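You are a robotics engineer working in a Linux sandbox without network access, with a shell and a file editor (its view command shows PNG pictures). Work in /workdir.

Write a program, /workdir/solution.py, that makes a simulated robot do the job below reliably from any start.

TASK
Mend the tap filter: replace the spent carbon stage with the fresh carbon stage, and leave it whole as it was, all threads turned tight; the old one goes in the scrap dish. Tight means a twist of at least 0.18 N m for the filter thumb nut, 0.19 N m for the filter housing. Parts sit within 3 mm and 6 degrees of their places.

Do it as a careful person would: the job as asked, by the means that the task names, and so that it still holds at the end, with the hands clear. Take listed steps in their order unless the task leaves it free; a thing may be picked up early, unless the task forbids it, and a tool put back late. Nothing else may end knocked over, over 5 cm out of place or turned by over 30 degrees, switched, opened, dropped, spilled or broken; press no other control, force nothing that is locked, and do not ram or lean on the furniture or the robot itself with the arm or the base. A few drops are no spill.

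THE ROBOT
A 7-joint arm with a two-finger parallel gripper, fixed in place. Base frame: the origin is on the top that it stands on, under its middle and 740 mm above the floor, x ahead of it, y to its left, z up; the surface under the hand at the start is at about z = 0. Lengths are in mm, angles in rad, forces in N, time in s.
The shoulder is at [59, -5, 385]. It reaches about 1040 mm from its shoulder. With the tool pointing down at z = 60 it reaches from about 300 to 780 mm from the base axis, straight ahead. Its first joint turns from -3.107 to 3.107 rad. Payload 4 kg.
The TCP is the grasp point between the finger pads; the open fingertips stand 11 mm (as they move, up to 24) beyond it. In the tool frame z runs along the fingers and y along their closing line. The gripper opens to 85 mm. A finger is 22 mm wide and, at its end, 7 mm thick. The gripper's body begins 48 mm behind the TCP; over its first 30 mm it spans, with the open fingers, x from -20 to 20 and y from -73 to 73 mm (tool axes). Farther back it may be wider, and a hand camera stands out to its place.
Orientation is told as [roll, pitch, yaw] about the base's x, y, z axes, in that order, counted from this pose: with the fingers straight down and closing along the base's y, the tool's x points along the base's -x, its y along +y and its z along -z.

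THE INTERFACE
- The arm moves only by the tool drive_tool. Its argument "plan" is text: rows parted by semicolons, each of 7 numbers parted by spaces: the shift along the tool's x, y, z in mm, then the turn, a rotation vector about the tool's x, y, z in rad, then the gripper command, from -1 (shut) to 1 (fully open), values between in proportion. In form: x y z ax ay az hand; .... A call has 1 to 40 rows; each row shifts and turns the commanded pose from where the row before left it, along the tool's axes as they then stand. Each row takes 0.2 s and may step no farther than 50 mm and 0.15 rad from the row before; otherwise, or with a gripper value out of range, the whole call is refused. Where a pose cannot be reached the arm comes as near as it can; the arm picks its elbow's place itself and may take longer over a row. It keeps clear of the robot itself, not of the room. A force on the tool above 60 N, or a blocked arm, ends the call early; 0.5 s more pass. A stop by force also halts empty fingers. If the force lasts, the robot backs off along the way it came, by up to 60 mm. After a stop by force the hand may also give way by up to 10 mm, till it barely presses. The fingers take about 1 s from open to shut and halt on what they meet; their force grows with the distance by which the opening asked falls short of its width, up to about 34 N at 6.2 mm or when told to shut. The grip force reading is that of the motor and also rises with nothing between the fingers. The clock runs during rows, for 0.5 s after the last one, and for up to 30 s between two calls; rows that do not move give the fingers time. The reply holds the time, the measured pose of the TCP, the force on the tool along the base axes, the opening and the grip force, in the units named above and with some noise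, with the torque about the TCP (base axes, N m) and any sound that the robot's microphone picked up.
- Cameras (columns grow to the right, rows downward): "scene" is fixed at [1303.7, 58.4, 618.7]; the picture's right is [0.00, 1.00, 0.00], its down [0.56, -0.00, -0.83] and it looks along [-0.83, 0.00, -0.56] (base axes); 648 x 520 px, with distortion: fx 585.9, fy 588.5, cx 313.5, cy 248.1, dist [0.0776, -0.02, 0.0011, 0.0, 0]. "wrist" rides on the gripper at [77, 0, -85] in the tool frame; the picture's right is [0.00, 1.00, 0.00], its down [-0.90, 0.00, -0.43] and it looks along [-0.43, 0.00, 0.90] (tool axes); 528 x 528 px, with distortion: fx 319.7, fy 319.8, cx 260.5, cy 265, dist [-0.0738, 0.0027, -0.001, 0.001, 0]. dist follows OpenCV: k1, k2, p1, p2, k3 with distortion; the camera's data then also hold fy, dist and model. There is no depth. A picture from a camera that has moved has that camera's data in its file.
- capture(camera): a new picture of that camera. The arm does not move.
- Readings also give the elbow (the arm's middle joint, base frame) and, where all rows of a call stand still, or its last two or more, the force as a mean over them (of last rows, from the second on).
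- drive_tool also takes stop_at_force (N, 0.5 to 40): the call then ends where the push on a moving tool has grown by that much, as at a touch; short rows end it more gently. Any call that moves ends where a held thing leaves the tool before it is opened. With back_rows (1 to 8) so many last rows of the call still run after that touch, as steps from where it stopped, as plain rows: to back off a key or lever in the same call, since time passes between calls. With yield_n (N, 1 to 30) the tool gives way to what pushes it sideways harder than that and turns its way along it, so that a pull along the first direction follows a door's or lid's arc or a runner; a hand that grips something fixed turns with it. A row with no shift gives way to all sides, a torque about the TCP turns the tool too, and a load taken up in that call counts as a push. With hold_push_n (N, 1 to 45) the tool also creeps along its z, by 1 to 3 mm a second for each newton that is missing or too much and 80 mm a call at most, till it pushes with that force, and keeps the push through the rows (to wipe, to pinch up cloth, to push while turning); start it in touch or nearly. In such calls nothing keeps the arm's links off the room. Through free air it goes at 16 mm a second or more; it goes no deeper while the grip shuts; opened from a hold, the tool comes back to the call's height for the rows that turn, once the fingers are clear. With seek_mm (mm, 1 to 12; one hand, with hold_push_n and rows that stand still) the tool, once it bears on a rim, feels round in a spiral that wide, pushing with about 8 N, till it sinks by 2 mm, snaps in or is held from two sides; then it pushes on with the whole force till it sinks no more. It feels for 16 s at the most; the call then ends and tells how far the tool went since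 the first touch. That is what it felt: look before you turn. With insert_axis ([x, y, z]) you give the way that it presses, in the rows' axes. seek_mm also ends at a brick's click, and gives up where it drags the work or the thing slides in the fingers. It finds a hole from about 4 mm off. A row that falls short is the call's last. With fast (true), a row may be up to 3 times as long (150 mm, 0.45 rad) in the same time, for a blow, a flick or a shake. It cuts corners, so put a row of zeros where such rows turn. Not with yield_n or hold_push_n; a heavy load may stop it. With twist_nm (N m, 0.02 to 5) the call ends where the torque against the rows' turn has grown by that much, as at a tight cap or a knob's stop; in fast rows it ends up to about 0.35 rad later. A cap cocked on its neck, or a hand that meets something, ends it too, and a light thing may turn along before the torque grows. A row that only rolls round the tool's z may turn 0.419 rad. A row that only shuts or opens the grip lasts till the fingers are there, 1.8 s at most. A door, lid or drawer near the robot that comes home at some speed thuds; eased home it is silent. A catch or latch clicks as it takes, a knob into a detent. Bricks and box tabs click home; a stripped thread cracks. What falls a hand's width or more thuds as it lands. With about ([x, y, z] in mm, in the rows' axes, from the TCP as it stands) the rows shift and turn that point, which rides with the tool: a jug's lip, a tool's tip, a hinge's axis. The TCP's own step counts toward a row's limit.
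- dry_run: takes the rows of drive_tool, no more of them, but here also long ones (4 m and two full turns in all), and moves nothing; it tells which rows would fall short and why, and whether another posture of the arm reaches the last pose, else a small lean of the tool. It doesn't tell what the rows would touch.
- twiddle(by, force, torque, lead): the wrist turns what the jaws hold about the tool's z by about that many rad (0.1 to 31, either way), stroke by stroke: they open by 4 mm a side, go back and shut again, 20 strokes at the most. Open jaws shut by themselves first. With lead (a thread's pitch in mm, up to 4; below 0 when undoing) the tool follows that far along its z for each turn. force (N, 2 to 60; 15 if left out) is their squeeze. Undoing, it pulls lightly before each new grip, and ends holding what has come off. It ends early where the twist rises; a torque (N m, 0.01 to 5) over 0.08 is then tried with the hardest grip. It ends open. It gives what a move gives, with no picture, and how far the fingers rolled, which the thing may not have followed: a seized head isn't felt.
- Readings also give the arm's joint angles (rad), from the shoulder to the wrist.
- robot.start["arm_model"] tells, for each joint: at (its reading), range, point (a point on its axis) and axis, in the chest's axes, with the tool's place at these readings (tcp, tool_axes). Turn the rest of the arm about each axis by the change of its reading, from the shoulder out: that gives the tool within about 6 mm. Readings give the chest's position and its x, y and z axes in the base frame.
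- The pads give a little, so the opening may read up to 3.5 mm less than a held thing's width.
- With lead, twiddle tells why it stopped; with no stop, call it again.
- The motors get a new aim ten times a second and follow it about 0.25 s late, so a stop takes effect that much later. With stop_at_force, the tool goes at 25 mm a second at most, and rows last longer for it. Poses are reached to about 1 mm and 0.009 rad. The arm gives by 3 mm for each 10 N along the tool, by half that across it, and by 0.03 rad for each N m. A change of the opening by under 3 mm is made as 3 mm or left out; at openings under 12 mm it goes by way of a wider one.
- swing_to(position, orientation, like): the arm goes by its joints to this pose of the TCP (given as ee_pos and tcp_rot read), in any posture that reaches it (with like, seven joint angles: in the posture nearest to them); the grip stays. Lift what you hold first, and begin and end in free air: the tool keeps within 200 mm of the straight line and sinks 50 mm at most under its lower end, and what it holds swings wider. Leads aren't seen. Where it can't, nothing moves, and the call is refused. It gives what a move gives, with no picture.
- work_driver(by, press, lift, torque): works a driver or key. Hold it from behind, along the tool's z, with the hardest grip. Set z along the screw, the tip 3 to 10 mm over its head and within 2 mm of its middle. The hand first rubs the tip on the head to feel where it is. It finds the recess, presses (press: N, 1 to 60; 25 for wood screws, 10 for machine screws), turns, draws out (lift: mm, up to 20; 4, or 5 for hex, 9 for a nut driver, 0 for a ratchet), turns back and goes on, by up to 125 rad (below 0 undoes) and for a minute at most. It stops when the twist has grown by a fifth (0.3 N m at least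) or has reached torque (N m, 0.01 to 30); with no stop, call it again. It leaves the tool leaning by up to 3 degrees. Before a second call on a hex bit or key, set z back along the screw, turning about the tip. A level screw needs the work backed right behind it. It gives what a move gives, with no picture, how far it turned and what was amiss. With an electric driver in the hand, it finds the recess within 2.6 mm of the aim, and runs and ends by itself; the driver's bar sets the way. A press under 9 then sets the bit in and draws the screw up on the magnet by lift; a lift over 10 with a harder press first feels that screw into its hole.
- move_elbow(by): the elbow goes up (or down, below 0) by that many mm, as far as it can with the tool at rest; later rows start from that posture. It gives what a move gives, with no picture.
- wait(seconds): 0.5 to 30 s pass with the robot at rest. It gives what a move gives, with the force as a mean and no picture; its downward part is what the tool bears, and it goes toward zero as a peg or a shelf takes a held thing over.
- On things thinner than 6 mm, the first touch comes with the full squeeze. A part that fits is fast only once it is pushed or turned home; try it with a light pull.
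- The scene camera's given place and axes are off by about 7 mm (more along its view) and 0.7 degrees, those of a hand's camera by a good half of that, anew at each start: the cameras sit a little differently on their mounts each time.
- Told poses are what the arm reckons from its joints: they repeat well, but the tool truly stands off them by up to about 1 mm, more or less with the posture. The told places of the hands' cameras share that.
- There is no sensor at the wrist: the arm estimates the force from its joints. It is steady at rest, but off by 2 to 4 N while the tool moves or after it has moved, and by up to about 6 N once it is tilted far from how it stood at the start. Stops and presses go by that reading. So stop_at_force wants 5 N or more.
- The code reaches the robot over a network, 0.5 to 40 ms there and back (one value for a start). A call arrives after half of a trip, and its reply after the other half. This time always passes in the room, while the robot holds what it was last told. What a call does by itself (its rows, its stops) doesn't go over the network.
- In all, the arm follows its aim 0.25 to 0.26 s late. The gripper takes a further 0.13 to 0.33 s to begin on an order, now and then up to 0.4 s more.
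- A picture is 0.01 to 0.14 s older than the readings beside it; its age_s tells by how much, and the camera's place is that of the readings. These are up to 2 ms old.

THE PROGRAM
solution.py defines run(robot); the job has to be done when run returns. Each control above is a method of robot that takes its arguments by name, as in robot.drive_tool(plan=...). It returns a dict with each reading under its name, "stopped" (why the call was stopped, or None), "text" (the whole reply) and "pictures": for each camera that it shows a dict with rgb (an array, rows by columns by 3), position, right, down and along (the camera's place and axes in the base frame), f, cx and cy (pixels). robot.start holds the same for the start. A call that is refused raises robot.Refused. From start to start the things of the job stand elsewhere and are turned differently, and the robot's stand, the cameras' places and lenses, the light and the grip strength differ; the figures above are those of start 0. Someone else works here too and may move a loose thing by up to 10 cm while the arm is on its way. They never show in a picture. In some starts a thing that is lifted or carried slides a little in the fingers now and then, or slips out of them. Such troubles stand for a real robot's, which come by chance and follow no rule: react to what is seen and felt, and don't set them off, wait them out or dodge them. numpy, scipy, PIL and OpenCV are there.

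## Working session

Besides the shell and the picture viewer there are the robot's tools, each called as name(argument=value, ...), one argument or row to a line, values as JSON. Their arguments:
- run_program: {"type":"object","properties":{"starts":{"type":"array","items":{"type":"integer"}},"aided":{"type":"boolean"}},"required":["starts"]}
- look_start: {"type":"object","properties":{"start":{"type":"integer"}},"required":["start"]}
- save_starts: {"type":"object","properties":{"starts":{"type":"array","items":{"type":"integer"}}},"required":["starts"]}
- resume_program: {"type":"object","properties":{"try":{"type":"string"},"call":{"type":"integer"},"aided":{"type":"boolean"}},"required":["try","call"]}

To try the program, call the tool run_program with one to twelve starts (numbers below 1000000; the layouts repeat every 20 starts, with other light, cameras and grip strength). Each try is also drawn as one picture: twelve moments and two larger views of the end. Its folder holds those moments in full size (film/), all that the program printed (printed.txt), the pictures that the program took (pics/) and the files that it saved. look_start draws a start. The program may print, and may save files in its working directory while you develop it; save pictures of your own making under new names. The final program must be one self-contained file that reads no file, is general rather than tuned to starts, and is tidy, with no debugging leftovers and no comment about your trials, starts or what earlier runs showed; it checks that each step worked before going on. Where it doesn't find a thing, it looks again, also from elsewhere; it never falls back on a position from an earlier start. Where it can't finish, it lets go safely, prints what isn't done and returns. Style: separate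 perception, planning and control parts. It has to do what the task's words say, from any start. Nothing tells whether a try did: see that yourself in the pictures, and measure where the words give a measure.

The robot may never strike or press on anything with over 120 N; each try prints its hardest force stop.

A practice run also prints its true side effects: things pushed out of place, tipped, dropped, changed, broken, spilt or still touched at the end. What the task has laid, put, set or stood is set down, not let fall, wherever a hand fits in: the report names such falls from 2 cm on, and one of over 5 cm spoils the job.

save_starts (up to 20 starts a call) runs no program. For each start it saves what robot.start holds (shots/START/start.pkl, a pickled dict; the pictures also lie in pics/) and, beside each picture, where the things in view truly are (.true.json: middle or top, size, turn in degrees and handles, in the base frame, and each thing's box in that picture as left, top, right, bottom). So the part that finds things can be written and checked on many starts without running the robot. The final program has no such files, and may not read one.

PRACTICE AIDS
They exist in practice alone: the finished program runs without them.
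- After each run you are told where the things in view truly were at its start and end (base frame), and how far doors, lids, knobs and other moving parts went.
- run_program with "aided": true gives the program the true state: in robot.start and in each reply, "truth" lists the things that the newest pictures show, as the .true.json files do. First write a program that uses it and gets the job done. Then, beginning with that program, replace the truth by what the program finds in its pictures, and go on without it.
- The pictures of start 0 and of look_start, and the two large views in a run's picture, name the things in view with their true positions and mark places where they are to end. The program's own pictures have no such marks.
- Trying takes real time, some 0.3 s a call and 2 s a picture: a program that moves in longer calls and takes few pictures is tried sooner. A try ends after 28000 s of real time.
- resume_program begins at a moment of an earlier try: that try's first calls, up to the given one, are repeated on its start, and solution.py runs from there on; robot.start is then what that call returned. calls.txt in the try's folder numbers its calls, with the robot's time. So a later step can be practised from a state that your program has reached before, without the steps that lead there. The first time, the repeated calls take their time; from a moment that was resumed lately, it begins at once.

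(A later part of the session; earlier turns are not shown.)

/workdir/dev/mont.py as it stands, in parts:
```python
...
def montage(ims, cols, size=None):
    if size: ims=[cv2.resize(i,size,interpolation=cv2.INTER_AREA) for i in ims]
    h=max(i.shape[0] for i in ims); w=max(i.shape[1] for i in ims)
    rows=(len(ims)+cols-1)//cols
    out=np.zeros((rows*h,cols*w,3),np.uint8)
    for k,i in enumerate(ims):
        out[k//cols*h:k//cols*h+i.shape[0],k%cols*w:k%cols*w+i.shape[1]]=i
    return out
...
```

View /workdir/dev/m_scene_6.png

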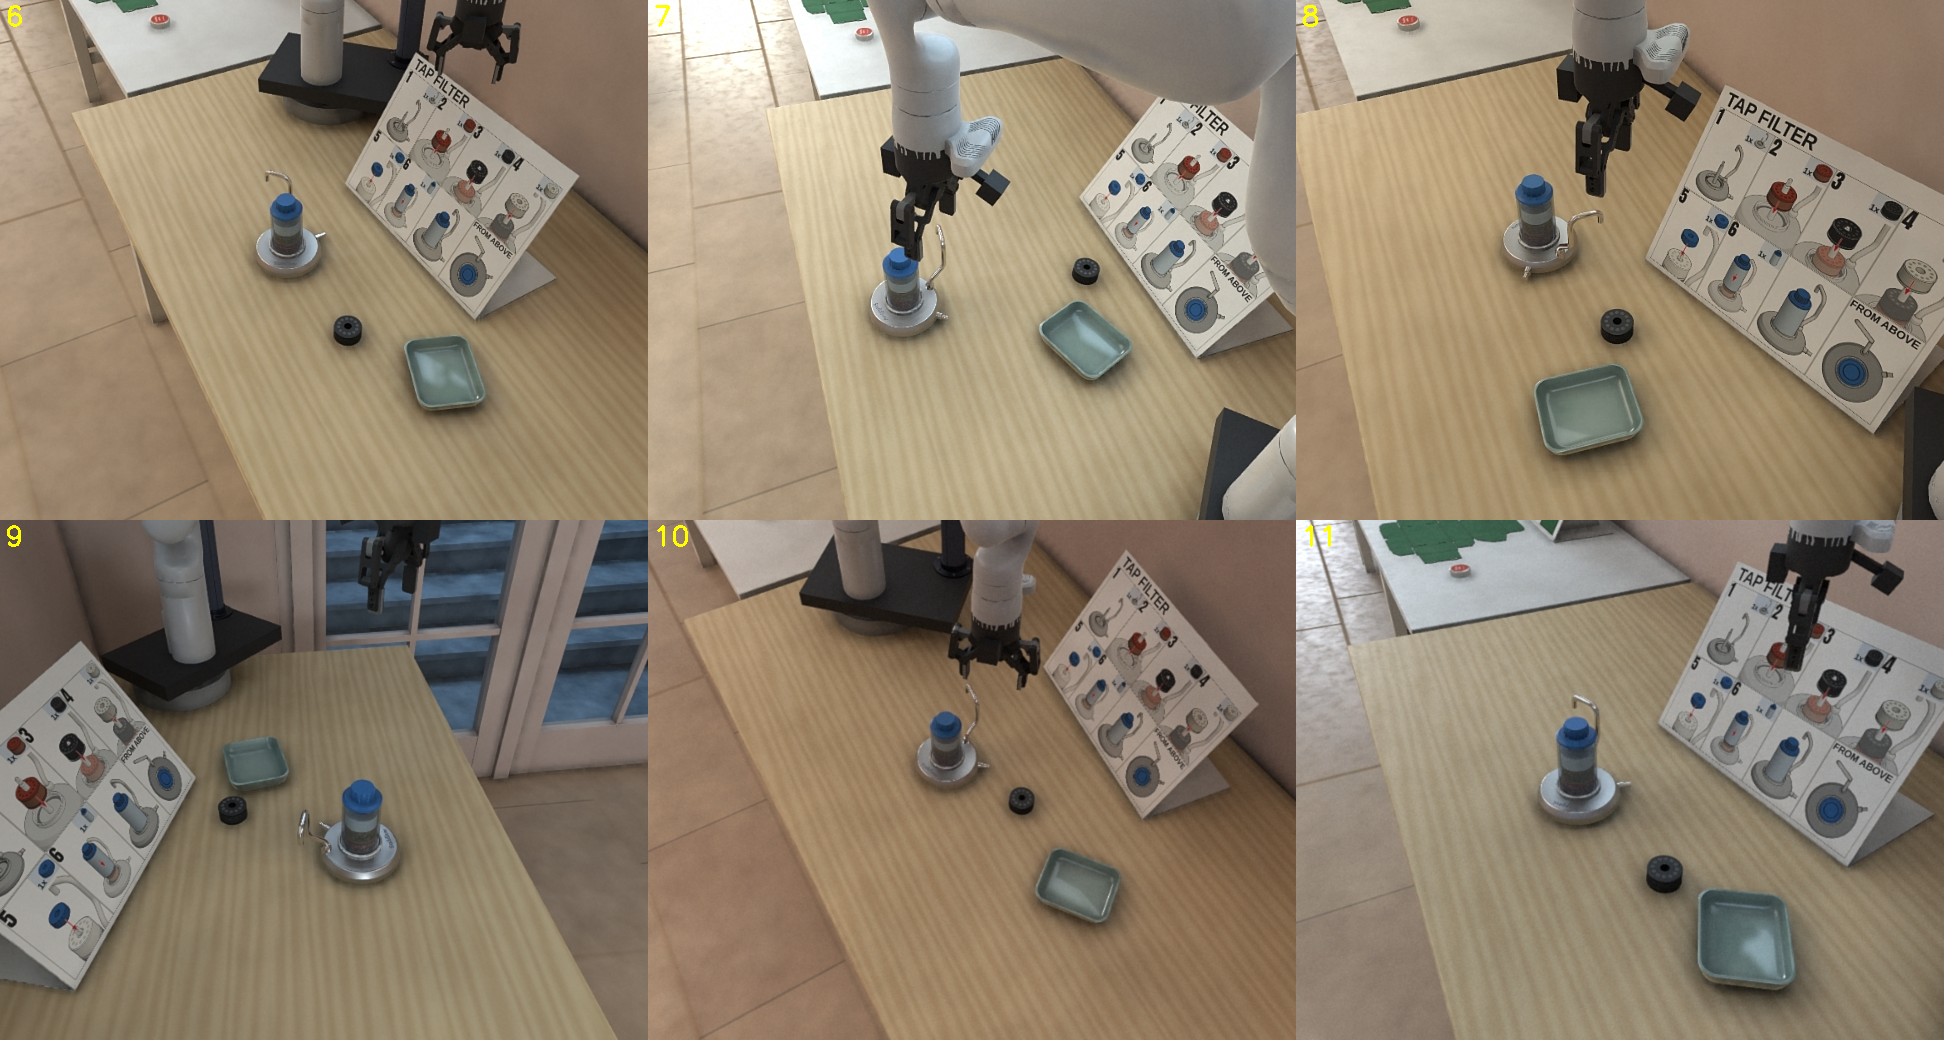

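View /workdir/dev/m_scene_12.png

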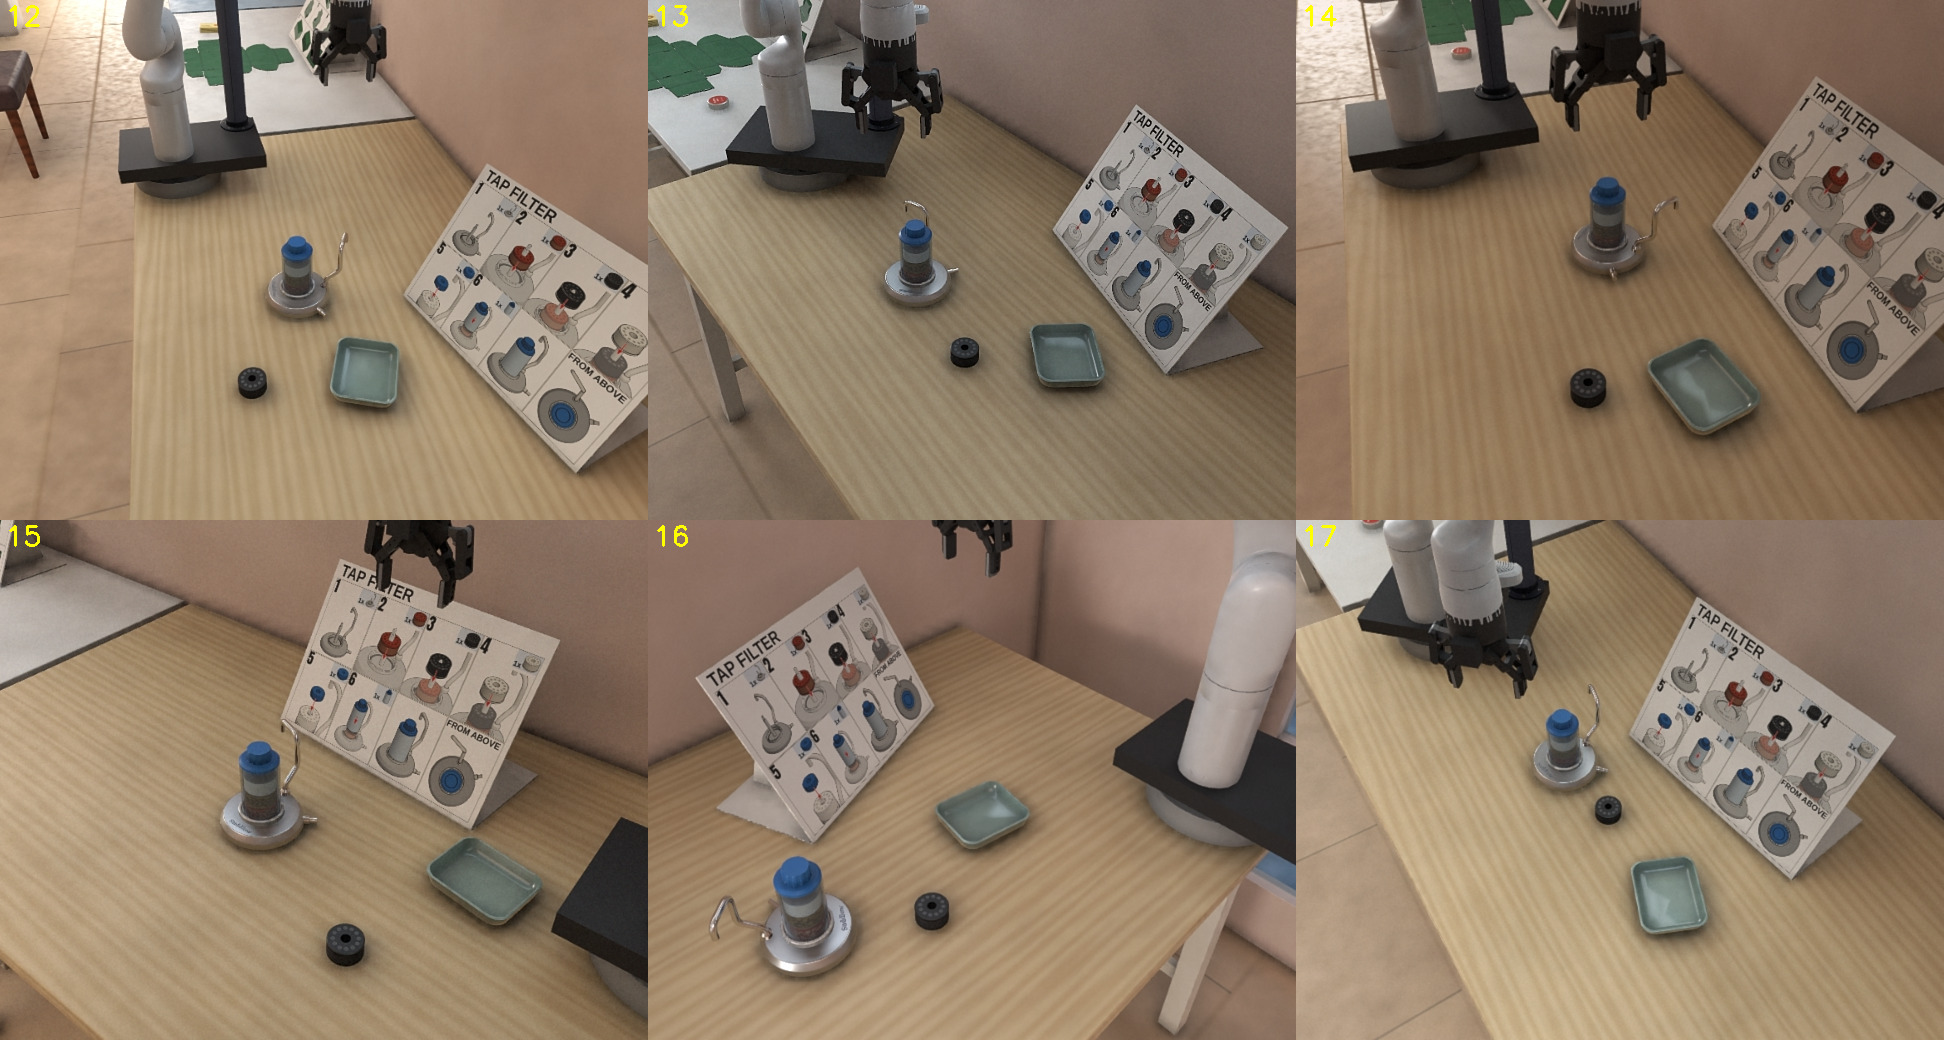

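```bash
cd /workdir; python3 -c "
import cv2,numpy as np
from dev.mont import montage
a=cv2.imread('shots/4/pics/000_scene.png')
l=cv2.resize(a[0:330,350:648],None,fx=3.2,fy=3.2,interpolation=cv2.INTER_CUBIC)
f=cv2.resize(a[150:290,235:370],None,fx=6,fy=6,interpolation=cv2.INTER_CUBIC)
cv2.imwrite('dev/z.png',montage([l,f],2))
"
```

```text
(no output)
```

View /workdir/dev/z.png

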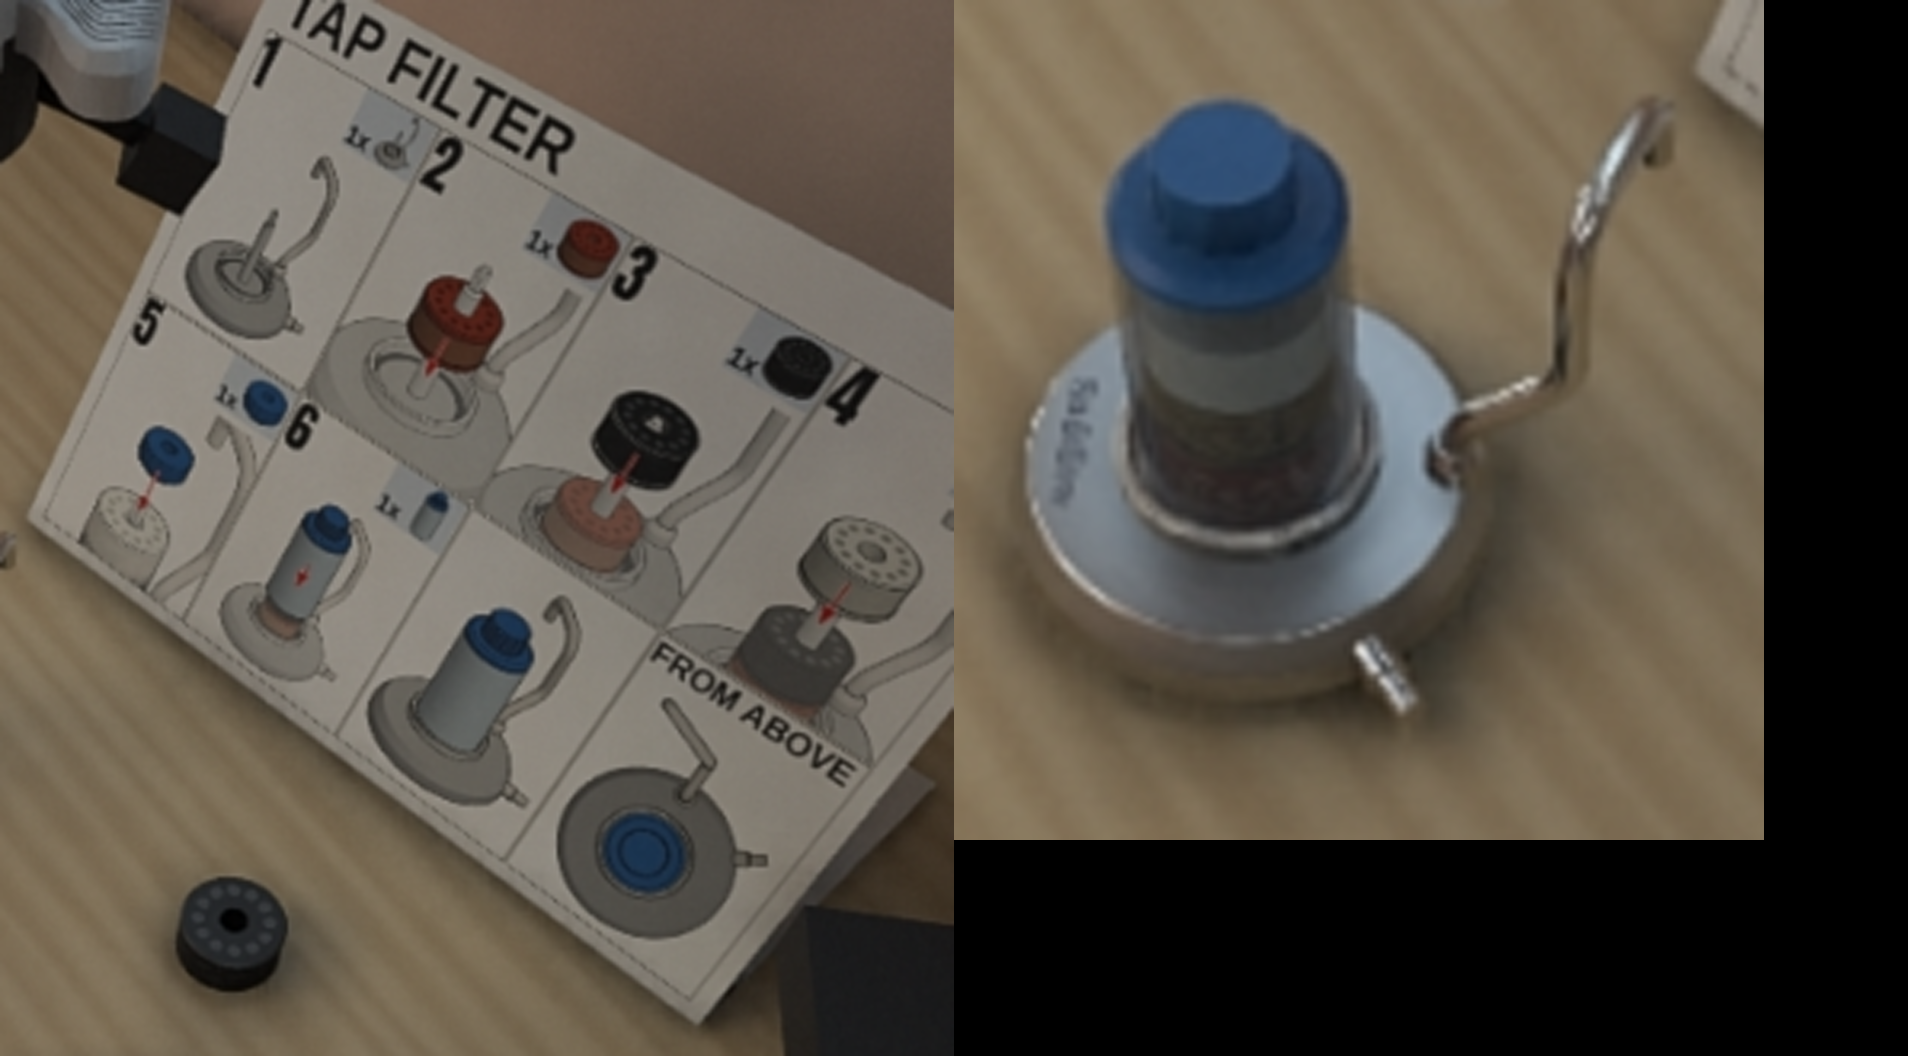

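```bash
cd /workdir; cat > dev/lib0.py <<'E'
import numpy as np, cv2, math
from scipy.spatial.transform import Rotation as Rot
R0=np.diag([-1.,1,-1])
def rot_of(rpy): return Rot.from_euler('xyz',rpy).as_matrix()@R0
def down(yaw): return rot_of([0,0,yaw])
def hand_for(gap): return float(np.clip(gap/85*2-1,-1,1))
class Arm:
    def __init__(s,robot):
        s.r=robot; s.last=robot.start; s.hand=1.0; s.truth={}
        s.note(robot.start,'start')
    def note(s,rep,tag=''):
        s.last=rep
        t=rep.get('truth')
        if t:
            for th in (t['things'] if isinstance(t,dict) else t): s.truth[th['name']]=th
        txt=' | '.join(l for l in rep['text'].split('\n') if not l.startswith(('chest','elbow')))
        print(f'[{tag}]',txt)
        return rep
    @property
    def p(s): return np.array(s.last['ee_pos'],float)
    @property
    def R(s): return rot_of(s.last['tcp_rot'])
    def rows(s,p,R,step=45,astep=0.14):
        p0,Ra=s.p,s.R
        rv=Rot.from_matrix(Ra.T@R).as_rotvec()
        n=max(1,math.ceil(np.linalg.norm(p-p0)/step),math.ceil(np.linalg.norm(rv)/astep))
        out=[];Rc=Ra
        for i in range(n):
            out.append([*(Rc.T@(p-p0)/n),*(rv/n),s.hand]); Rc=Rc@Rot.from_rotvec(rv/n).as_matrix()
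        return out
    def drive(s,rows,tag='',**k):
        plan='; '.join(' '.join(f'{v:.4f}' for v in r) for r in rows)
        return s.note(s.r.drive_tool(plan=plan,**k),tag)
    def move(s,p,R=None,step=45,tag='move',**k):
        R=s.R if R is None else R
        rows=s.rows(np.array(p,float),R,step)
        for i in range(0,len(rows),40): rep=s.drive(rows[i:i+40],f'{tag} {np.round(p,1)}',**k)
        return rep
    def grip(s,gap):
        s.hand=hand_for(gap); return s.drive([[0]*6+[s.hand]],f'grip {gap}')
    def cap(s,cam='wrist'): return s.note(s.r.capture(camera=cam),'cap '+cam)
    def show(s,*names):
        for n,t in s.truth.items():
            if not names or any(k in n for k in names): print('   T',{k:v for k,v in t.items() if k!='box'})
E
cat > dev/e1.py <<'E'
def run(robot):
    a=Arm(robot); print(robot.start.keys()); print(robot.start['truth'])
    c=np.array(a.truth['filter housing']['centre'][:2],float)
    R=down(0)
    rep=a.move([c[0],c[1],300],R); print(rep.keys(), rep['pictures'].keys())
    a.cap()
    a.move([c[0],c[1],220],R); a.cap()
    a.move([c[0],c[1],170],R); a.cap()
    a.grip(55)
    a.move([c[0],c[1],143],R,step=10); a.cap(); a.cap('scene')
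    a.grip(0); a.cap()
    a.note(robot.twiddle(by=-3.0,force=30,lead=-2.0),'twiddle')
    a.cap(); a.cap('scene'); a.show()
    a.note(robot.twiddle(by=-20.0,force=30,lead=-2.0),'twiddle')
    a.cap(); a.cap('scene'); a.show()
E
cat dev/lib0.py dev/e1.py > solution.py
```

```text
(no output)
```

run_program(
  starts=[0],
  aided=true,
)

```text
start 0: the program crashed; ended at 1 s after 2 calls; force stops 0; side effects: none; picture: runs/002_start0/film.png
truly, at the start (base frame, mm): filter foot middle [514.0, 173.0, 62.0], turned -48.0 degrees; mineral stage middle [495.0, 160.0, 36.0], turned -48.0 degrees; fresh carbon stage middle [672.0, -2.0, 12.0], turned -101.0 degrees; sediment stage middle [495.0, 160.0, 84.0], turned -48.0 degrees; filter thumb nut middle [495.0, 160.0, 103.0], turned -48.0 degrees; filter housing middle [495.0, 160.0, 83.0], turned -48.0 degrees; spent carbon stage middle [495.0, 160.0, 60.0], turned -48.0 degrees; filter scrap top [758.0, 174.0, 5.0], turned -36.0 degrees; leaflet middle [577.0, 444.0, 133.0], turned 9.0 degrees
truly, at the end (base frame, mm): filter foot middle [514.0, 173.0, 62.0], turned -48.0 degrees; mineral stage middle [495.0, 160.0, 36.0], turned -48.0 degrees; fresh carbon stage middle [672.0, -2.0, 12.0], turned -101.0 degrees; sediment stage middle [495.0, 160.0, 84.0], turned -48.0 degrees; filter thumb nut middle [495.0, 160.0, 103.0], turned -48.0 degrees; filter housing middle [495.0, 160.0, 83.0], turned -48.0 degrees; spent carbon stage middle [495.0, 160.0, 60.0], turned -48.0 degrees; filter scrap top [758.0, 174.0, 5.0], turned -36.0 degrees; leaflet middle [577.0, 444.0, 133.0], turned 9.0 degrees; scrap dish middle [758.0, 174.0, 13.0], turned -36.0 degrees
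)
[{'name': 'filter foot', 'centre': [514.0, 173.0, 62.0], 'size': [135.0, 173.0, 125.0], 'yaw': -48.0, 'tilt': 0, 'foot_top_z': [0.0, 125.0]}, {'name': 'mineral stage', 'centre': [495.0, 160.0, 36.0], 'size': [46.0, 46.0, 24.0], 'yaw': -48.0, 'tilt': 0, 'foot_top_z': [24.0, 48.0]}, {'name': 'fresh carbon stage', 'centre': [672.0, -2.0, 12.0], 'size': [46.0, 46.0, 24.0], 'yaw': -101.0, 'tilt': 0, 'foot_top_z': [0.0, 24.0]}, {'name': 'sediment stage', 'centre': [495.0, 160.0, 84.0], 'size': [46.0, 46.0, 24.0], 'yaw': -48.0, 'tilt': 0, 'foot_top_z': [72.0, 96.0]}, {'name': 'filter thumb nut', 'centre': [495.0, 160.0, 103.0], 'size': [31.0, 31.0, 15.0], 'yaw': -48.0, 'tilt': 0, 'foot_top_z': [96.0, 111.0]}, {'name': 'filter housing', 'centre': [495.0, 160.0, 83.0], 'size': [59.0, 59.0, 117.0], 'yaw': -48.0, 'tilt': 0, 'foot_top_z': [24.0, 141.0]}, {'name': 'spent carbon stage', 'centre': [495.0, 160.0, 60.0], 'size': [46.0, 46.0, 24.0], 'yaw': -48.0, 'tilt': 0, 'foot_top_z': [48.0, 72.0]}, {'name': 'filter scrap', 'top': [758.0, 174.0, 5.0], 'size': [110.0, 90.0], 'yaw': -36.0}, {'name': 'leaflet', 'centre': [577.0, 444.0, 133.0], 'size': [420.0, 193.0, 265.0], 'yaw': 9.0, 'tilt': 0, 'foot_top_z': [0.0, 265.0]}]
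[move [495. 160. 300.]] time_s: 0.9 | ee_pos: [494.6, 160.3, 299.4] | tcp_rot: [0.0, 0.003, 0.0] | ft_force: [-0.7, -1.6, -0.2] | wrist_torque: [0.29, -0.13, 0.07] | finger_gap: 85.2 | grasp_force: 0.0 | joint angles: [-0.098, 0.571, -0.707, 1.59, 0.398, 1.131, 2.438] | joints allow a turn about the tool's z of: [6.283, -1.222]
dict_keys(['stopped', 'text', 'time_s', 'ee_pos', 'tcp_rot', 'ft_force', 'wrist_torque', 'finger_gap', 'grasp_force', 'joint angles', 'elbow', "joints allow a turn about the tool's z of", 'chest position', 'chest axes', 'truth', 'pictures']) dict_keys([])
[cap wrist] taken
Traceback (most recent call last):
  File "solution.py", line 51, in run
    a.move([c[0],c[1],220],R); a.cap()
    ~~~~~~^^^^^^^^^^^^^^^^^^^
  File "solution.py", line 36, in move
    rows=s.rows(np.array(p,float),R,step)
  File "solution.py", line 24, in rows
    p0,Ra=s.p,s.R
          ^^^
  File "solution.py", line 20, in p
    def p(s): return np.array(s.last['ee_pos'],float)
                              ~~~~~~^^^^^^^^^^
KeyError: 'ee_pos'
```

```bash
cd /workdir; python3 - <<'E'
s=open('dev/lib0.py').read()
s=s.replace("        s.last=rep\n","        if 'ee_pos' in rep: s.last=rep\n")
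s=s.replace("        print(f'[{tag}]',txt)","        if not tag.startswith('cap'): print(f'[{tag}]',txt)")
open('dev/lib0.py','w').write(s)
s=open('dev/e1.py').read()
s=s.replace("; print(robot.start.keys()); print(robot.start['truth'])","").replace("; print(rep.keys(), rep['pictures'].keys())","; print(a.cap().keys())").replace("    a.cap()\n    a.move([c[0],c[1],220]","    a.move([c[0],c[1],220]")
open('dev/e1.py','w').write(s)
E
cat dev/lib0.py dev/e1.py > solution.py; ls -R runs
```

```text
runs:
002_start0

runs/002_start0:
calls.txt
film
film.png
pics
printed.txt
solution.py

runs/002_start0/film:
00_0s.png
01_0s.png
02_0s.png
03_0s.png
04_0s.png
05_0s.png
06_1s.png
07_1s.png
08_1s.png
09_1s.png
10_1s.png
11_1s.png

runs/002_start0/pics:
000_scene.json
000_scene.png
000_wrist.json
000_wrist.png
002_wrist.json
002_wrist.png
```

run_program(
  starts=[0],
  aided=true,
)

```text
start 0: the program ran to its end; ended at 108 s after 18 calls; force stops 0; side effects: filter housing is still touched; picture: runs/003_start0/film.png
truly, at the start (base frame, mm): filter foot middle [514.0, 173.0, 62.0], turned -48.0 degrees; mineral stage middle [495.0, 160.0, 36.0], turned -48.0 degrees; fresh carbon stage middle [672.0, -2.0, 12.0], turned -101.0 degrees; sediment stage middle [495.0, 160.0, 84.0], turned -48.0 degrees; filter thumb nut middle [495.0, 160.0, 103.0], turned -48.0 degrees; filter housing middle [495.0, 160.0, 83.0], turned -48.0 degrees; spent carbon stage middle [495.0, 160.0, 60.0], turned -48.0 degrees; filter scrap top [758.0, 174.0, 5.0], turned -36.0 degrees; leaflet middle [577.0, 444.0, 133.0], turned 9.0 degrees
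truly, at the end (base frame, mm): filter foot middle [514.0, 173.0, 62.0], turned -48.0 degrees; mineral stage middle [495.0, 160.0, 36.0], turned -48.0 degrees; fresh carbon stage middle [672.0, -2.0, 12.0], turned -101.0 degrees; sediment stage middle [495.0, 160.0, 84.0], turned -48.0 degrees; filter thumb nut middle [495.0, 160.0, 103.0], turned -48.0 degrees; filter housing middle [495.0, 161.0, 95.0], turned 123.0 degrees; spent carbon stage middle [495.0, 160.0, 60.0], turned -48.0 degrees; filter scrap top [758.0, 174.0, 5.0], turned -36.0 degrees; leaflet middle [577.0, 444.0, 133.0], turned 9.0 degrees; scrap dish middle [758.0, 174.0, 13.0], turned -36.0 degrees
.0, 15.0], 'yaw': -48.0, 'tilt': 0, 'foot_top_z': [96.0, 111.0]}
   T {'name': 'filter housing', 'centre': [495.0, 160.0, 84.0], 'size': [59.0, 59.0, 117.0], 'yaw': 123.0, 'tilt': 0, 'foot_top_z': [26.0, 143.0]}
   T {'name': 'spent carbon stage', 'centre': [495.0, 160.0, 60.0], 'size': [46.0, 46.0, 24.0], 'yaw': -48.0, 'tilt': 0, 'foot_top_z': [48.0, 72.0]}
   T {'name': 'filter scrap', 'top': [758.0, 174.0, 5.0], 'size': [110.0, 90.0], 'yaw': -36.0}
   T {'name': 'leaflet', 'centre': [577.0, 444.0, 133.0], 'size': [420.0, 193.0, 265.0], 'yaw': 9.0, 'tilt': 0, 'foot_top_z': [0.0, 265.0]}
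   T {'name': 'scrap dish', 'centre': [758.0, 174.0, 13.0], 'size': [130.0, 110.0, 25.0], 'yaw': -36.0, 'tilt': 0, 'foot_top_z': [0.0, 25.0]}
[twiddle] time_s: 107.5 | ee_pos: [495.8, 160.6, 160.3] | tcp_rot: [0.014, -0.003, 0.881] | ft_force: [-0.4, -1.1, -1.7] | wrist_torque: [0.13, 0.0, -0.03] | finger_gap: 36.0 | grasp_force: 33.4 | joint angles: [-0.222, 0.932, -0.963, 1.745, 0.901, 0.977, 2.922] | fingers rolled: -12.566 | strokes: 5 | stopped: it has come off its thread and is still held
   T {'name': 'filter foot', 'centre': [514.0, 173.0, 62.0], 'size': [135.0, 173.0, 125.0], 'yaw': -48.0, 'tilt': 0, 'foot_top_z': [0.0, 125.0]}
   T {'name': 'mineral stage', 'centre': [495.0, 160.0, 36.0], 'size': [46.0, 46.0, 24.0], 'yaw': -48.0, 'tilt': 0, 'foot_top_z': [24.0, 48.0]}
   T {'name': 'fresh carbon stage', 'centre': [672.0, -2.0, 12.0], 'size': [46.0, 46.0, 24.0], 'yaw': -101.0, 'tilt': 0, 'foot_top_z': [0.0, 24.0]}
   T {'name': 'sediment stage', 'centre': [495.0, 160.0, 84.0], 'size': [46.0, 46.0, 24.0], 'yaw': -48.0, 'tilt': 0, 'foot_top_z': [72.0, 96.0]}
   T {'name': 'filter thumb nut', 'centre': [495.0, 160.0, 103.0], 'size': [31.0, 31.0, 15.0], 'yaw': -48.0, 'tilt': 0, 'foot_top_z': [96.0, 111.0]}
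   T {'name': 'filter housing', 'centre': [495.0, 161.0, 95.0], 'size': [59.0, 59.0, 117.0], 'yaw': 123.0, 'tilt': 0, 'foot_top_z': [36.0, 154.0]}
   T {'name': 'spent carbon stage', 'centre': [495.0, 160.0, 60.0], 'size': [46.0, 46.0, 24.0], 'yaw': -48.0, 'tilt': 0, 'foot_top_z': [48.0, 72.0]}
   T {'name': 'filter scrap', 'top': [758.0, 174.0, 5.0], 'size': [110.0, 90.0], 'yaw': -36.0}
   T {'name': 'leaflet', 'centre': [577.0, 444.0, 133.0], 'size': [420.0, 193.0, 265.0], 'yaw': 9.0, 'tilt': 0, 'foot_top_z': [0.0, 265.0]}
   T {'name': 'scrap dish', 'centre': [758.0, 174.0, 13.0], 'size': [130.0, 110.0, 25.0], 'yaw': -36.0, 'tilt': 0, 'foot_top_z': [0.0, 25.0]}
```

```bash
cd /workdir; grep -v "^   T" runs/003_start0/printed.txt | cut -c1-420; cat runs/003_start0/calls.txt | cut -c1-150; ls runs/003_start0/pics/*.png; python3 -c "
import cv2,glob
from dev.mont import montage
f=sorted(glob.glob('runs/003_start0/pics/*wrist.png'))[1:]
cv2.imwrite('dev/z.png',montage([cv2.imread(x) for x in f[:6]],3))"
```

```text
[start] time_s: 0.0 | ee_pos: [441.7, 137.6, 349.5] | tcp_rot: [0.0, -0.002, 0.0] | ft_force: [0.0, 0.0, 0.0] | wrist_torque: [0.0, 0.0, 0.0] | finger_gap: 85.2 | grasp_force: 0.0 | joint angles: [-0.215, 0.387, -0.775, 1.689, 0.29, 1.183, 2.508]
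[move [495. 160. 300.]] time_s: 1.4 | ee_pos: [494.7, 160.3, 299.9] | tcp_rot: [0.0, 0.0, -0.002] | ft_force: [-0.8, -1.7, -0.5] | wrist_torque: [0.32, -0.15, -0.08] | finger_gap: 85.2 | grasp_force: 0.1 | joint angles: [-0.099, 0.569, -0.709, 1.593, 0.398, 1.127, 2.436] | joints allow a turn about the tool's z of: [6.283, -1.222]
dict_keys(['stopped', 'text', 'taken', 'truth', 'pictures'])
[move [495. 160. 220.]] time_s: 2.4 | ee_pos: [495.5, 160.2, 220.1] | tcp_rot: [0.0, 0.0, 0.0] | ft_force: [-1.9, -0.7, -0.5] | wrist_torque: [0.01, -0.19, 0.0] | finger_gap: 85.2 | grasp_force: 0.1 | joint angles: [-0.059, 0.675, -0.646, 1.703, 0.489, 0.93, 2.361] | joints allow a turn about the tool's z of: [6.283, -1.222]
[move [495. 160. 170.]] time_s: 3.5 | ee_pos: [494.5, 160.1, 169.5] | tcp_rot: [0.0, 0.0, 0.0] | ft_force: [0.6, -1.1, -0.4] | wrist_torque: [0.15, -0.04, -0.08] | finger_gap: 85.2 | grasp_force: 0.1 | joint angles: [-0.026, 0.754, -0.592, 1.754, 0.557, 0.806, 2.306] | joints allow a turn about the tool's z of: [6.283, -1.222]
[grip 55] time_s: 4.8 | ee_pos: [494.5, 160.0, 169.5] | tcp_rot: [0.0, 0.0, 0.0] | ft_force: [0.6, -1.1, -0.3] | mean force: [0.59, -1.05, -0.38] | wrist_torque: [0.15, -0.04, -0.09] | finger_gap: 55.2 | grasp_force: 0.0 | joint angles: [-0.026, 0.754, -0.592, 1.756, 0.557, 0.806, 2.306] | joints allow a turn about the tool's z of: [6.283, -1.222]
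[move [495. 160. 143.]] time_s: 6.0 | ee_pos: [494.7, 160.1, 143.4] | tcp_rot: [0.0, 0.0, 0.0] | ft_force: [0.0, -0.9, 0.2] | wrist_torque: [0.03, 0.07, -0.13] | finger_gap: 55.2 | grasp_force: 0.1 | joint angles: [-0.007, 0.798, -0.56, 1.772, 0.592, 0.747, 2.278] | joints allow a turn about the tool's z of: [6.283, -1.222]
[grip 0] time_s: 8.1 | ee_pos: [495.7, 160.4, 147.4] | tcp_rot: [0.004, -0.002, 0.004] | ft_force: [0.0, -0.2, 7.5] | mean force: [-0.57, -0.53, 5.72] | wrist_torque: [0.17, 0.04, 0.05] | finger_gap: 36.0 | grasp_force: 32.3 | joint angles: [-0.012, 0.792, -0.567, 1.766, 0.588, 0.756, 2.285] | joints allow a turn about the tool's z of: [6.283, -1.222]
[twiddle] time_s: 37.2 | ee_pos: [495.6, 160.9, 149.0] | tcp_rot: [-0.004, 0.0, 0.883] | ft_force: [0.8, -0.3, -0.1] | mean force: [0.87, -0.3, -0.15] | wrist_torque: [0.07, 0.12, 0.06] | finger_gap: 53.6 | grasp_force: 0.0 | joint angles: [-0.155, 0.892, -0.84, 1.761, 0.846, 0.89, 2.955] | fingers rolled: -2.985 | strokes: 3
[twiddle] time_s: 107.5 | ee_pos: [495.8, 160.6, 160.3] | tcp_rot: [0.014, -0.003, 0.881] | ft_force: [-0.4, -1.1, -1.7] | wrist_torque: [0.13, 0.0, -0.03] | finger_gap: 36.0 | grasp_force: 33.4 | joint angles: [-0.222, 0.932, -0.963, 1.745, 0.901, 0.977, 2.922] | fingers rolled: -12.566 | strokes: 5 | stopped: it has come off its thread and is still held
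1 1.4 s drive_tool
2 1.4 s capture
3 2.4 s drive_tool
4 2.4 s capture
5 3.5 s drive_tool
6 3.5 s capture
7 4.8 s drive_tool
8 6.0 s drive_tool
9 6.0 s capture
10 6.0 s capture
11 8.1 s drive_tool
12 8.1 s capture
13 37.2 s twiddle
14 37.2 s capture
15 37.2 s capture
16 107.5 s twiddle
17 107.5 s capture
18 107.6 s capture
runs/003_start0/pics/000_scene.png
runs/003_start0/pics/000_wrist.png
runs/003_start0/pics/002_wrist.png
runs/003_start0/pics/004_wrist.png
runs/003_start0/pics/006_wrist.png
runs/003_start0/pics/010_wrist.png
runs/003_start0/pics/011_scene.png
runs/003_start0/pics/013_wrist.png
runs/003_start0/pics/016_wrist.png
runs/003_start0/pics/017_scene.png
runs/003_start0/pics/020_wrist.png
runs/003_start0/pics/021_scene.png
```

View /workdir/dev/z.png

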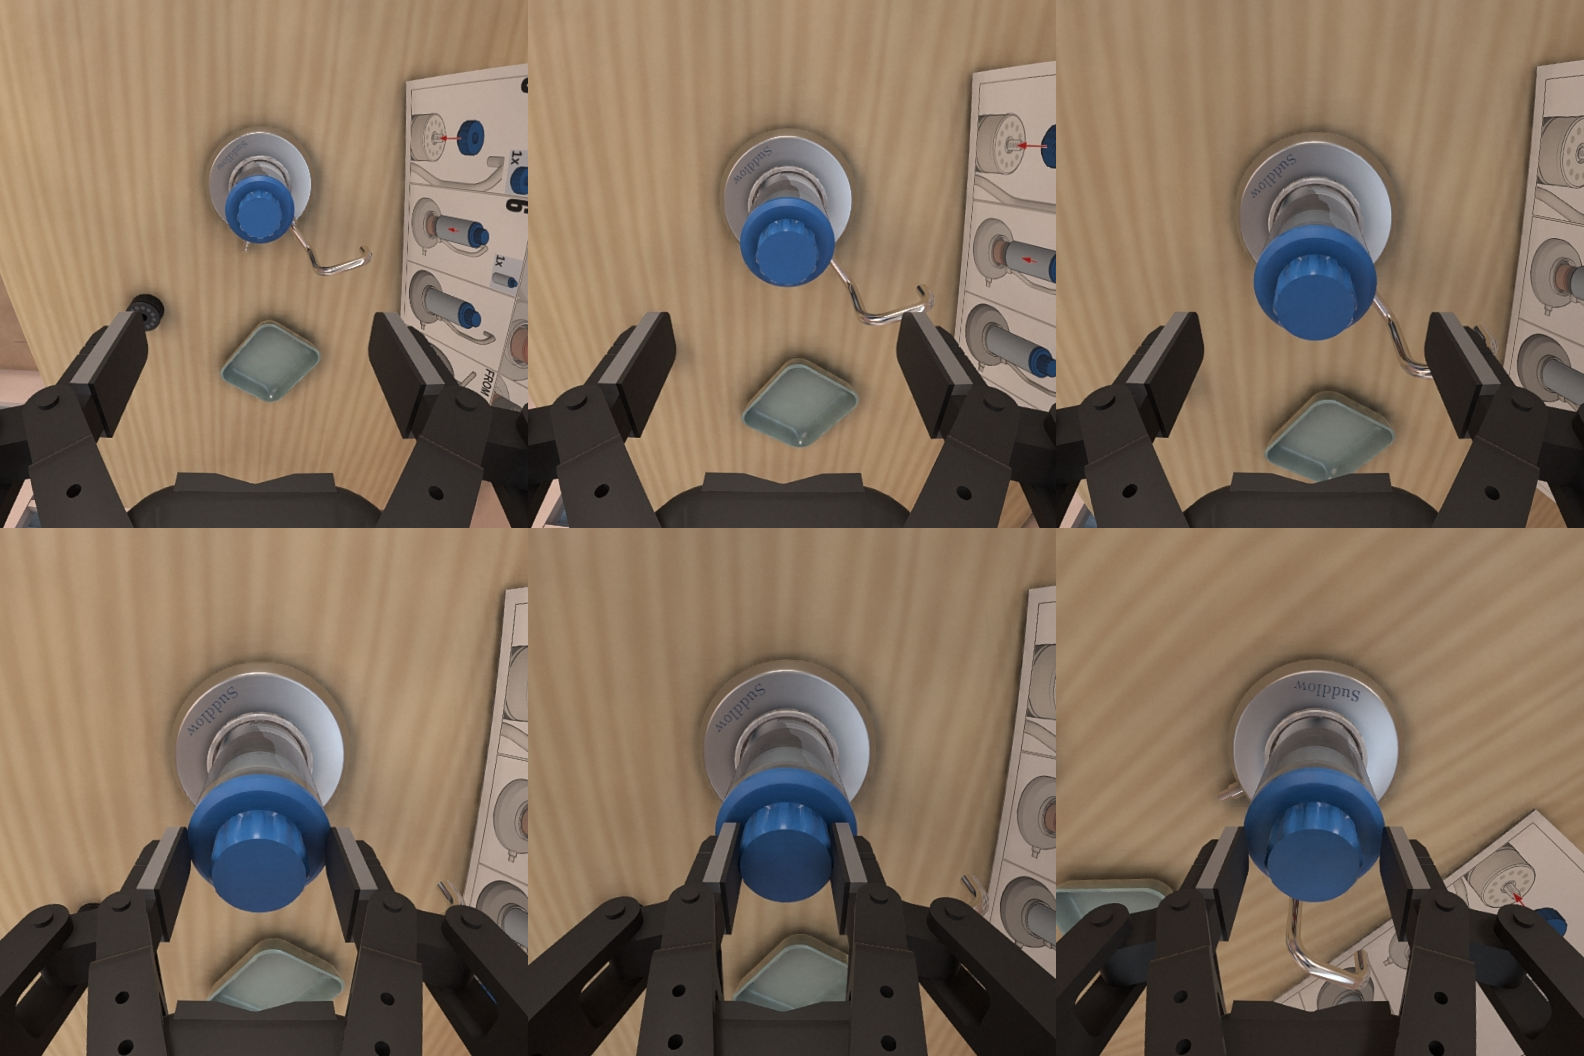

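```bash
cd /workdir; python3 - <<'E'
s=open('dev/lib0.py').read()
s=s.replace("print('   T',{k:v for k,v in t.items() if k!='box'})","print('   T',n,t.get('centre'),t.get('yaw'),t.get('tilt'),t.get('foot_top_z'))")
s=s.replace("('chest','elbow')","('chest','elbow','joint angles')")
open('dev/lib0.py','w').write(s)
E
cat > dev/e2.py <<'E'
def run(robot):
    a=Arm(robot); a.hand=-1
    a.note(robot.wait(seconds=0.5))
    c=np.array([495.,160])
    R=down(0.88)
    a.move([c[0],c[1],280],R,step=10); a.cap(); a.cap('scene'); a.show('housing')
    a.note(robot.wait(seconds=1))
    a.move([470,0,280],down(0),step=20); a.cap();  a.show('housing')
    a.move([470,0,140],step=20)
    a.move([470,0,115],step=3,stop_at_force=6); a.cap();a.show('housing')
    a.grip(60); a.move([470,0,280]); a.cap(); a.show('housing')
    R=down(0.88)
    a.move([c[0],c[1],280],R); a.cap()
    a.move([c[0],c[1],190],R); a.cap()
    a.move([c[0],c[1],150],R); a.cap(); a.cap('scene')
    a.grip(50)
    a.move([c[0],c[1],121],R,step=10); a.cap()
    a.grip(0); a.cap(); a.show('nut')
    a.note(robot.twiddle(by=-6.283,force=30,lead=-2.0),'twiddle')
    a.cap(); a.show('nut')
    a.note(robot.twiddle(by=-30.0,force=30,lead=-2.0),'twiddle')
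    a.cap(); a.cap('scene'); a.show()
E
cat dev/lib0.py dev/e2.py > solution.py
```

```text
(no output)
```

resume_program(
  try="runs/003_start0",
  call=16,
  aided=true,
)

```text
start 0: the program ran to its end; ended at 242 s after 30 calls; force stops 0; side effects: none; picture: runs/004_start0/film.png
truly, at the start (base frame, mm): filter foot middle [514.0, 173.0, 62.0], turned -48.0 degrees; mineral stage middle [495.0, 160.0, 36.0], turned -48.0 degrees; fresh carbon stage middle [672.0, -2.0, 12.0], turned -101.0 degrees; sediment stage middle [495.0, 160.0, 84.0], turned -48.0 degrees; filter thumb nut middle [495.0, 160.0, 103.0], turned -48.0 degrees; filter housing middle [495.0, 160.0, 83.0], turned -48.0 degrees; spent carbon stage middle [495.0, 160.0, 60.0], turned -48.0 degrees; filter scrap top [758.0, 174.0, 5.0], turned -36.0 degrees; leaflet middle [577.0, 444.0, 133.0], turned 9.0 degrees
truly, at the end (base frame, mm): filter foot middle [514.0, 173.0, 62.0], turned -48.0 degrees; mineral stage middle [495.0, 160.0, 36.0], turned -48.0 degrees; fresh carbon stage middle [672.0, -2.0, 12.0], turned -101.0 degrees; sediment stage middle [495.0, 160.0, 84.0], turned -48.0 degrees; filter thumb nut middle [495.0, 160.0, 107.0], turned -47.0 degrees; filter housing middle [469.0, -2.0, 59.0], turned 73.0 degrees; spent carbon stage middle [495.0, 160.0, 60.0], turned -48.0 degrees; filter scrap top [758.0, 174.0, 5.0], turned -36.0 degrees; scrap dish middle [758.0, 174.0, 13.0], turned -36.0 degrees; leaflet middle [577.0, 444.0, 133.0], turned 9.0 degrees
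rist_torque: [0.06, 0.08, 0.05] | finger_gap: 60.8 | grasp_force: 0.1 | joints allow a turn about the tool's z of: [6.283, -0.349]
[move [495. 160. 150.]] time_s: 126.1 | ee_pos: [495.4, 160.2, 150.6] | tcp_rot: [0.0, 0.0, 0.883] | ft_force: [0.1, -0.5, -0.4] | wrist_torque: [-0.09, -0.06, -0.03] | finger_gap: 60.8 | grasp_force: 0.0 | joints allow a turn about the tool's z of: [6.283, -0.349]
[grip 50] time_s: 127.3 | ee_pos: [495.1, 160.1, 150.7] | tcp_rot: [0.0, 0.0, 0.883] | ft_force: [-0.2, -0.2, -0.8] | mean force: [-0.22, -0.24, -0.81] | wrist_torque: [-0.18, -0.13, -0.03] | finger_gap: 50.8 | grasp_force: 0.0 | joints allow a turn about the tool's z of: [6.283, -0.349]
[move [495. 160. 121.]] time_s: 128.4 | ee_pos: [495.1, 160.1, 121.0] | tcp_rot: [0.002, 0.002, 0.883] | ft_force: [-0.1, -0.3, -0.4] | wrist_torque: [0.03, -0.15, -0.05] | finger_gap: 50.8 | grasp_force: 0.2 | joints allow a turn about the tool's z of: [6.283, -0.349]
[grip 0] time_s: 130.3 | ee_pos: [494.8, 159.9, 120.7] | tcp_rot: [0.002, 0.0, 0.876] | ft_force: [0.2, -1.3, 0.2] | mean force: [-0.2, -0.87, 0.32] | wrist_torque: [0.24, 0.07, -0.13] | finger_gap: 31.6 | grasp_force: 33.2 | joints allow a turn about the tool's z of: [6.283, -0.349]
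   T filter thumb nut [495.0, 160.0, 103.0] -48.0 0 [96.0, 111.0]
[twiddle] time_s: 168.6 | ee_pos: [495.7, 160.6, 122.4] | tcp_rot: [0.0, -0.002, 0.874] | ft_force: [-0.8, -1.2, -0.7] | mean force: [-0.79, -1.18, -0.65] | wrist_torque: [0.19, -0.12, 0.05] | finger_gap: 47.7 | grasp_force: 0.1 | fingers rolled: -6.283 | strokes: 3
   T filter thumb nut [495.0, 160.0, 105.0] -48.0 0 [97.0, 112.0]
[twiddle] time_s: 242.1 | ee_pos: [495.7, 160.7, 126.3] | tcp_rot: [-0.01, -0.003, 0.876] | ft_force: [-1.1, -0.4, -1.5] | mean force: [-1.11, -0.36, -1.48] | wrist_torque: [0.02, -0.37, 0.07] | finger_gap: 47.7 | grasp_force: 0.1 | fingers rolled: -12.566 | strokes: 5
   T filter foot [514.0, 173.0, 62.0] -48.0 0 [0.0, 125.0]
   T mineral stage [495.0, 160.0, 36.0] -48.0 0 [24.0, 48.0]
   T fresh carbon stage [672.0, -2.0, 12.0] -101.0 0 [0.0, 24.0]
   T sediment stage [495.0, 160.0, 84.0] -48.0 0 [72.0, 96.0]
   T filter thumb nut [495.0, 160.0, 107.0] -47.0 0 [100.0, 115.0]
   T filter housing [469.0, -2.0, 59.0] 73.0 0 [0.0, 117.0]
   T spent carbon stage [495.0, 160.0, 60.0] -48.0 0 [48.0, 72.0]
   T filter scrap None -36.0 None None
   T leaflet [577.0, 444.0, 133.0] 9.0 0 [0.0, 265.0]
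   T scrap dish [758.0, 174.0, 13.0] -36.0 0 [0.0, 25.0]
```

```bash
cd /workdir; ls runs
```

```text
002_start0
003_start0
004_start0
```

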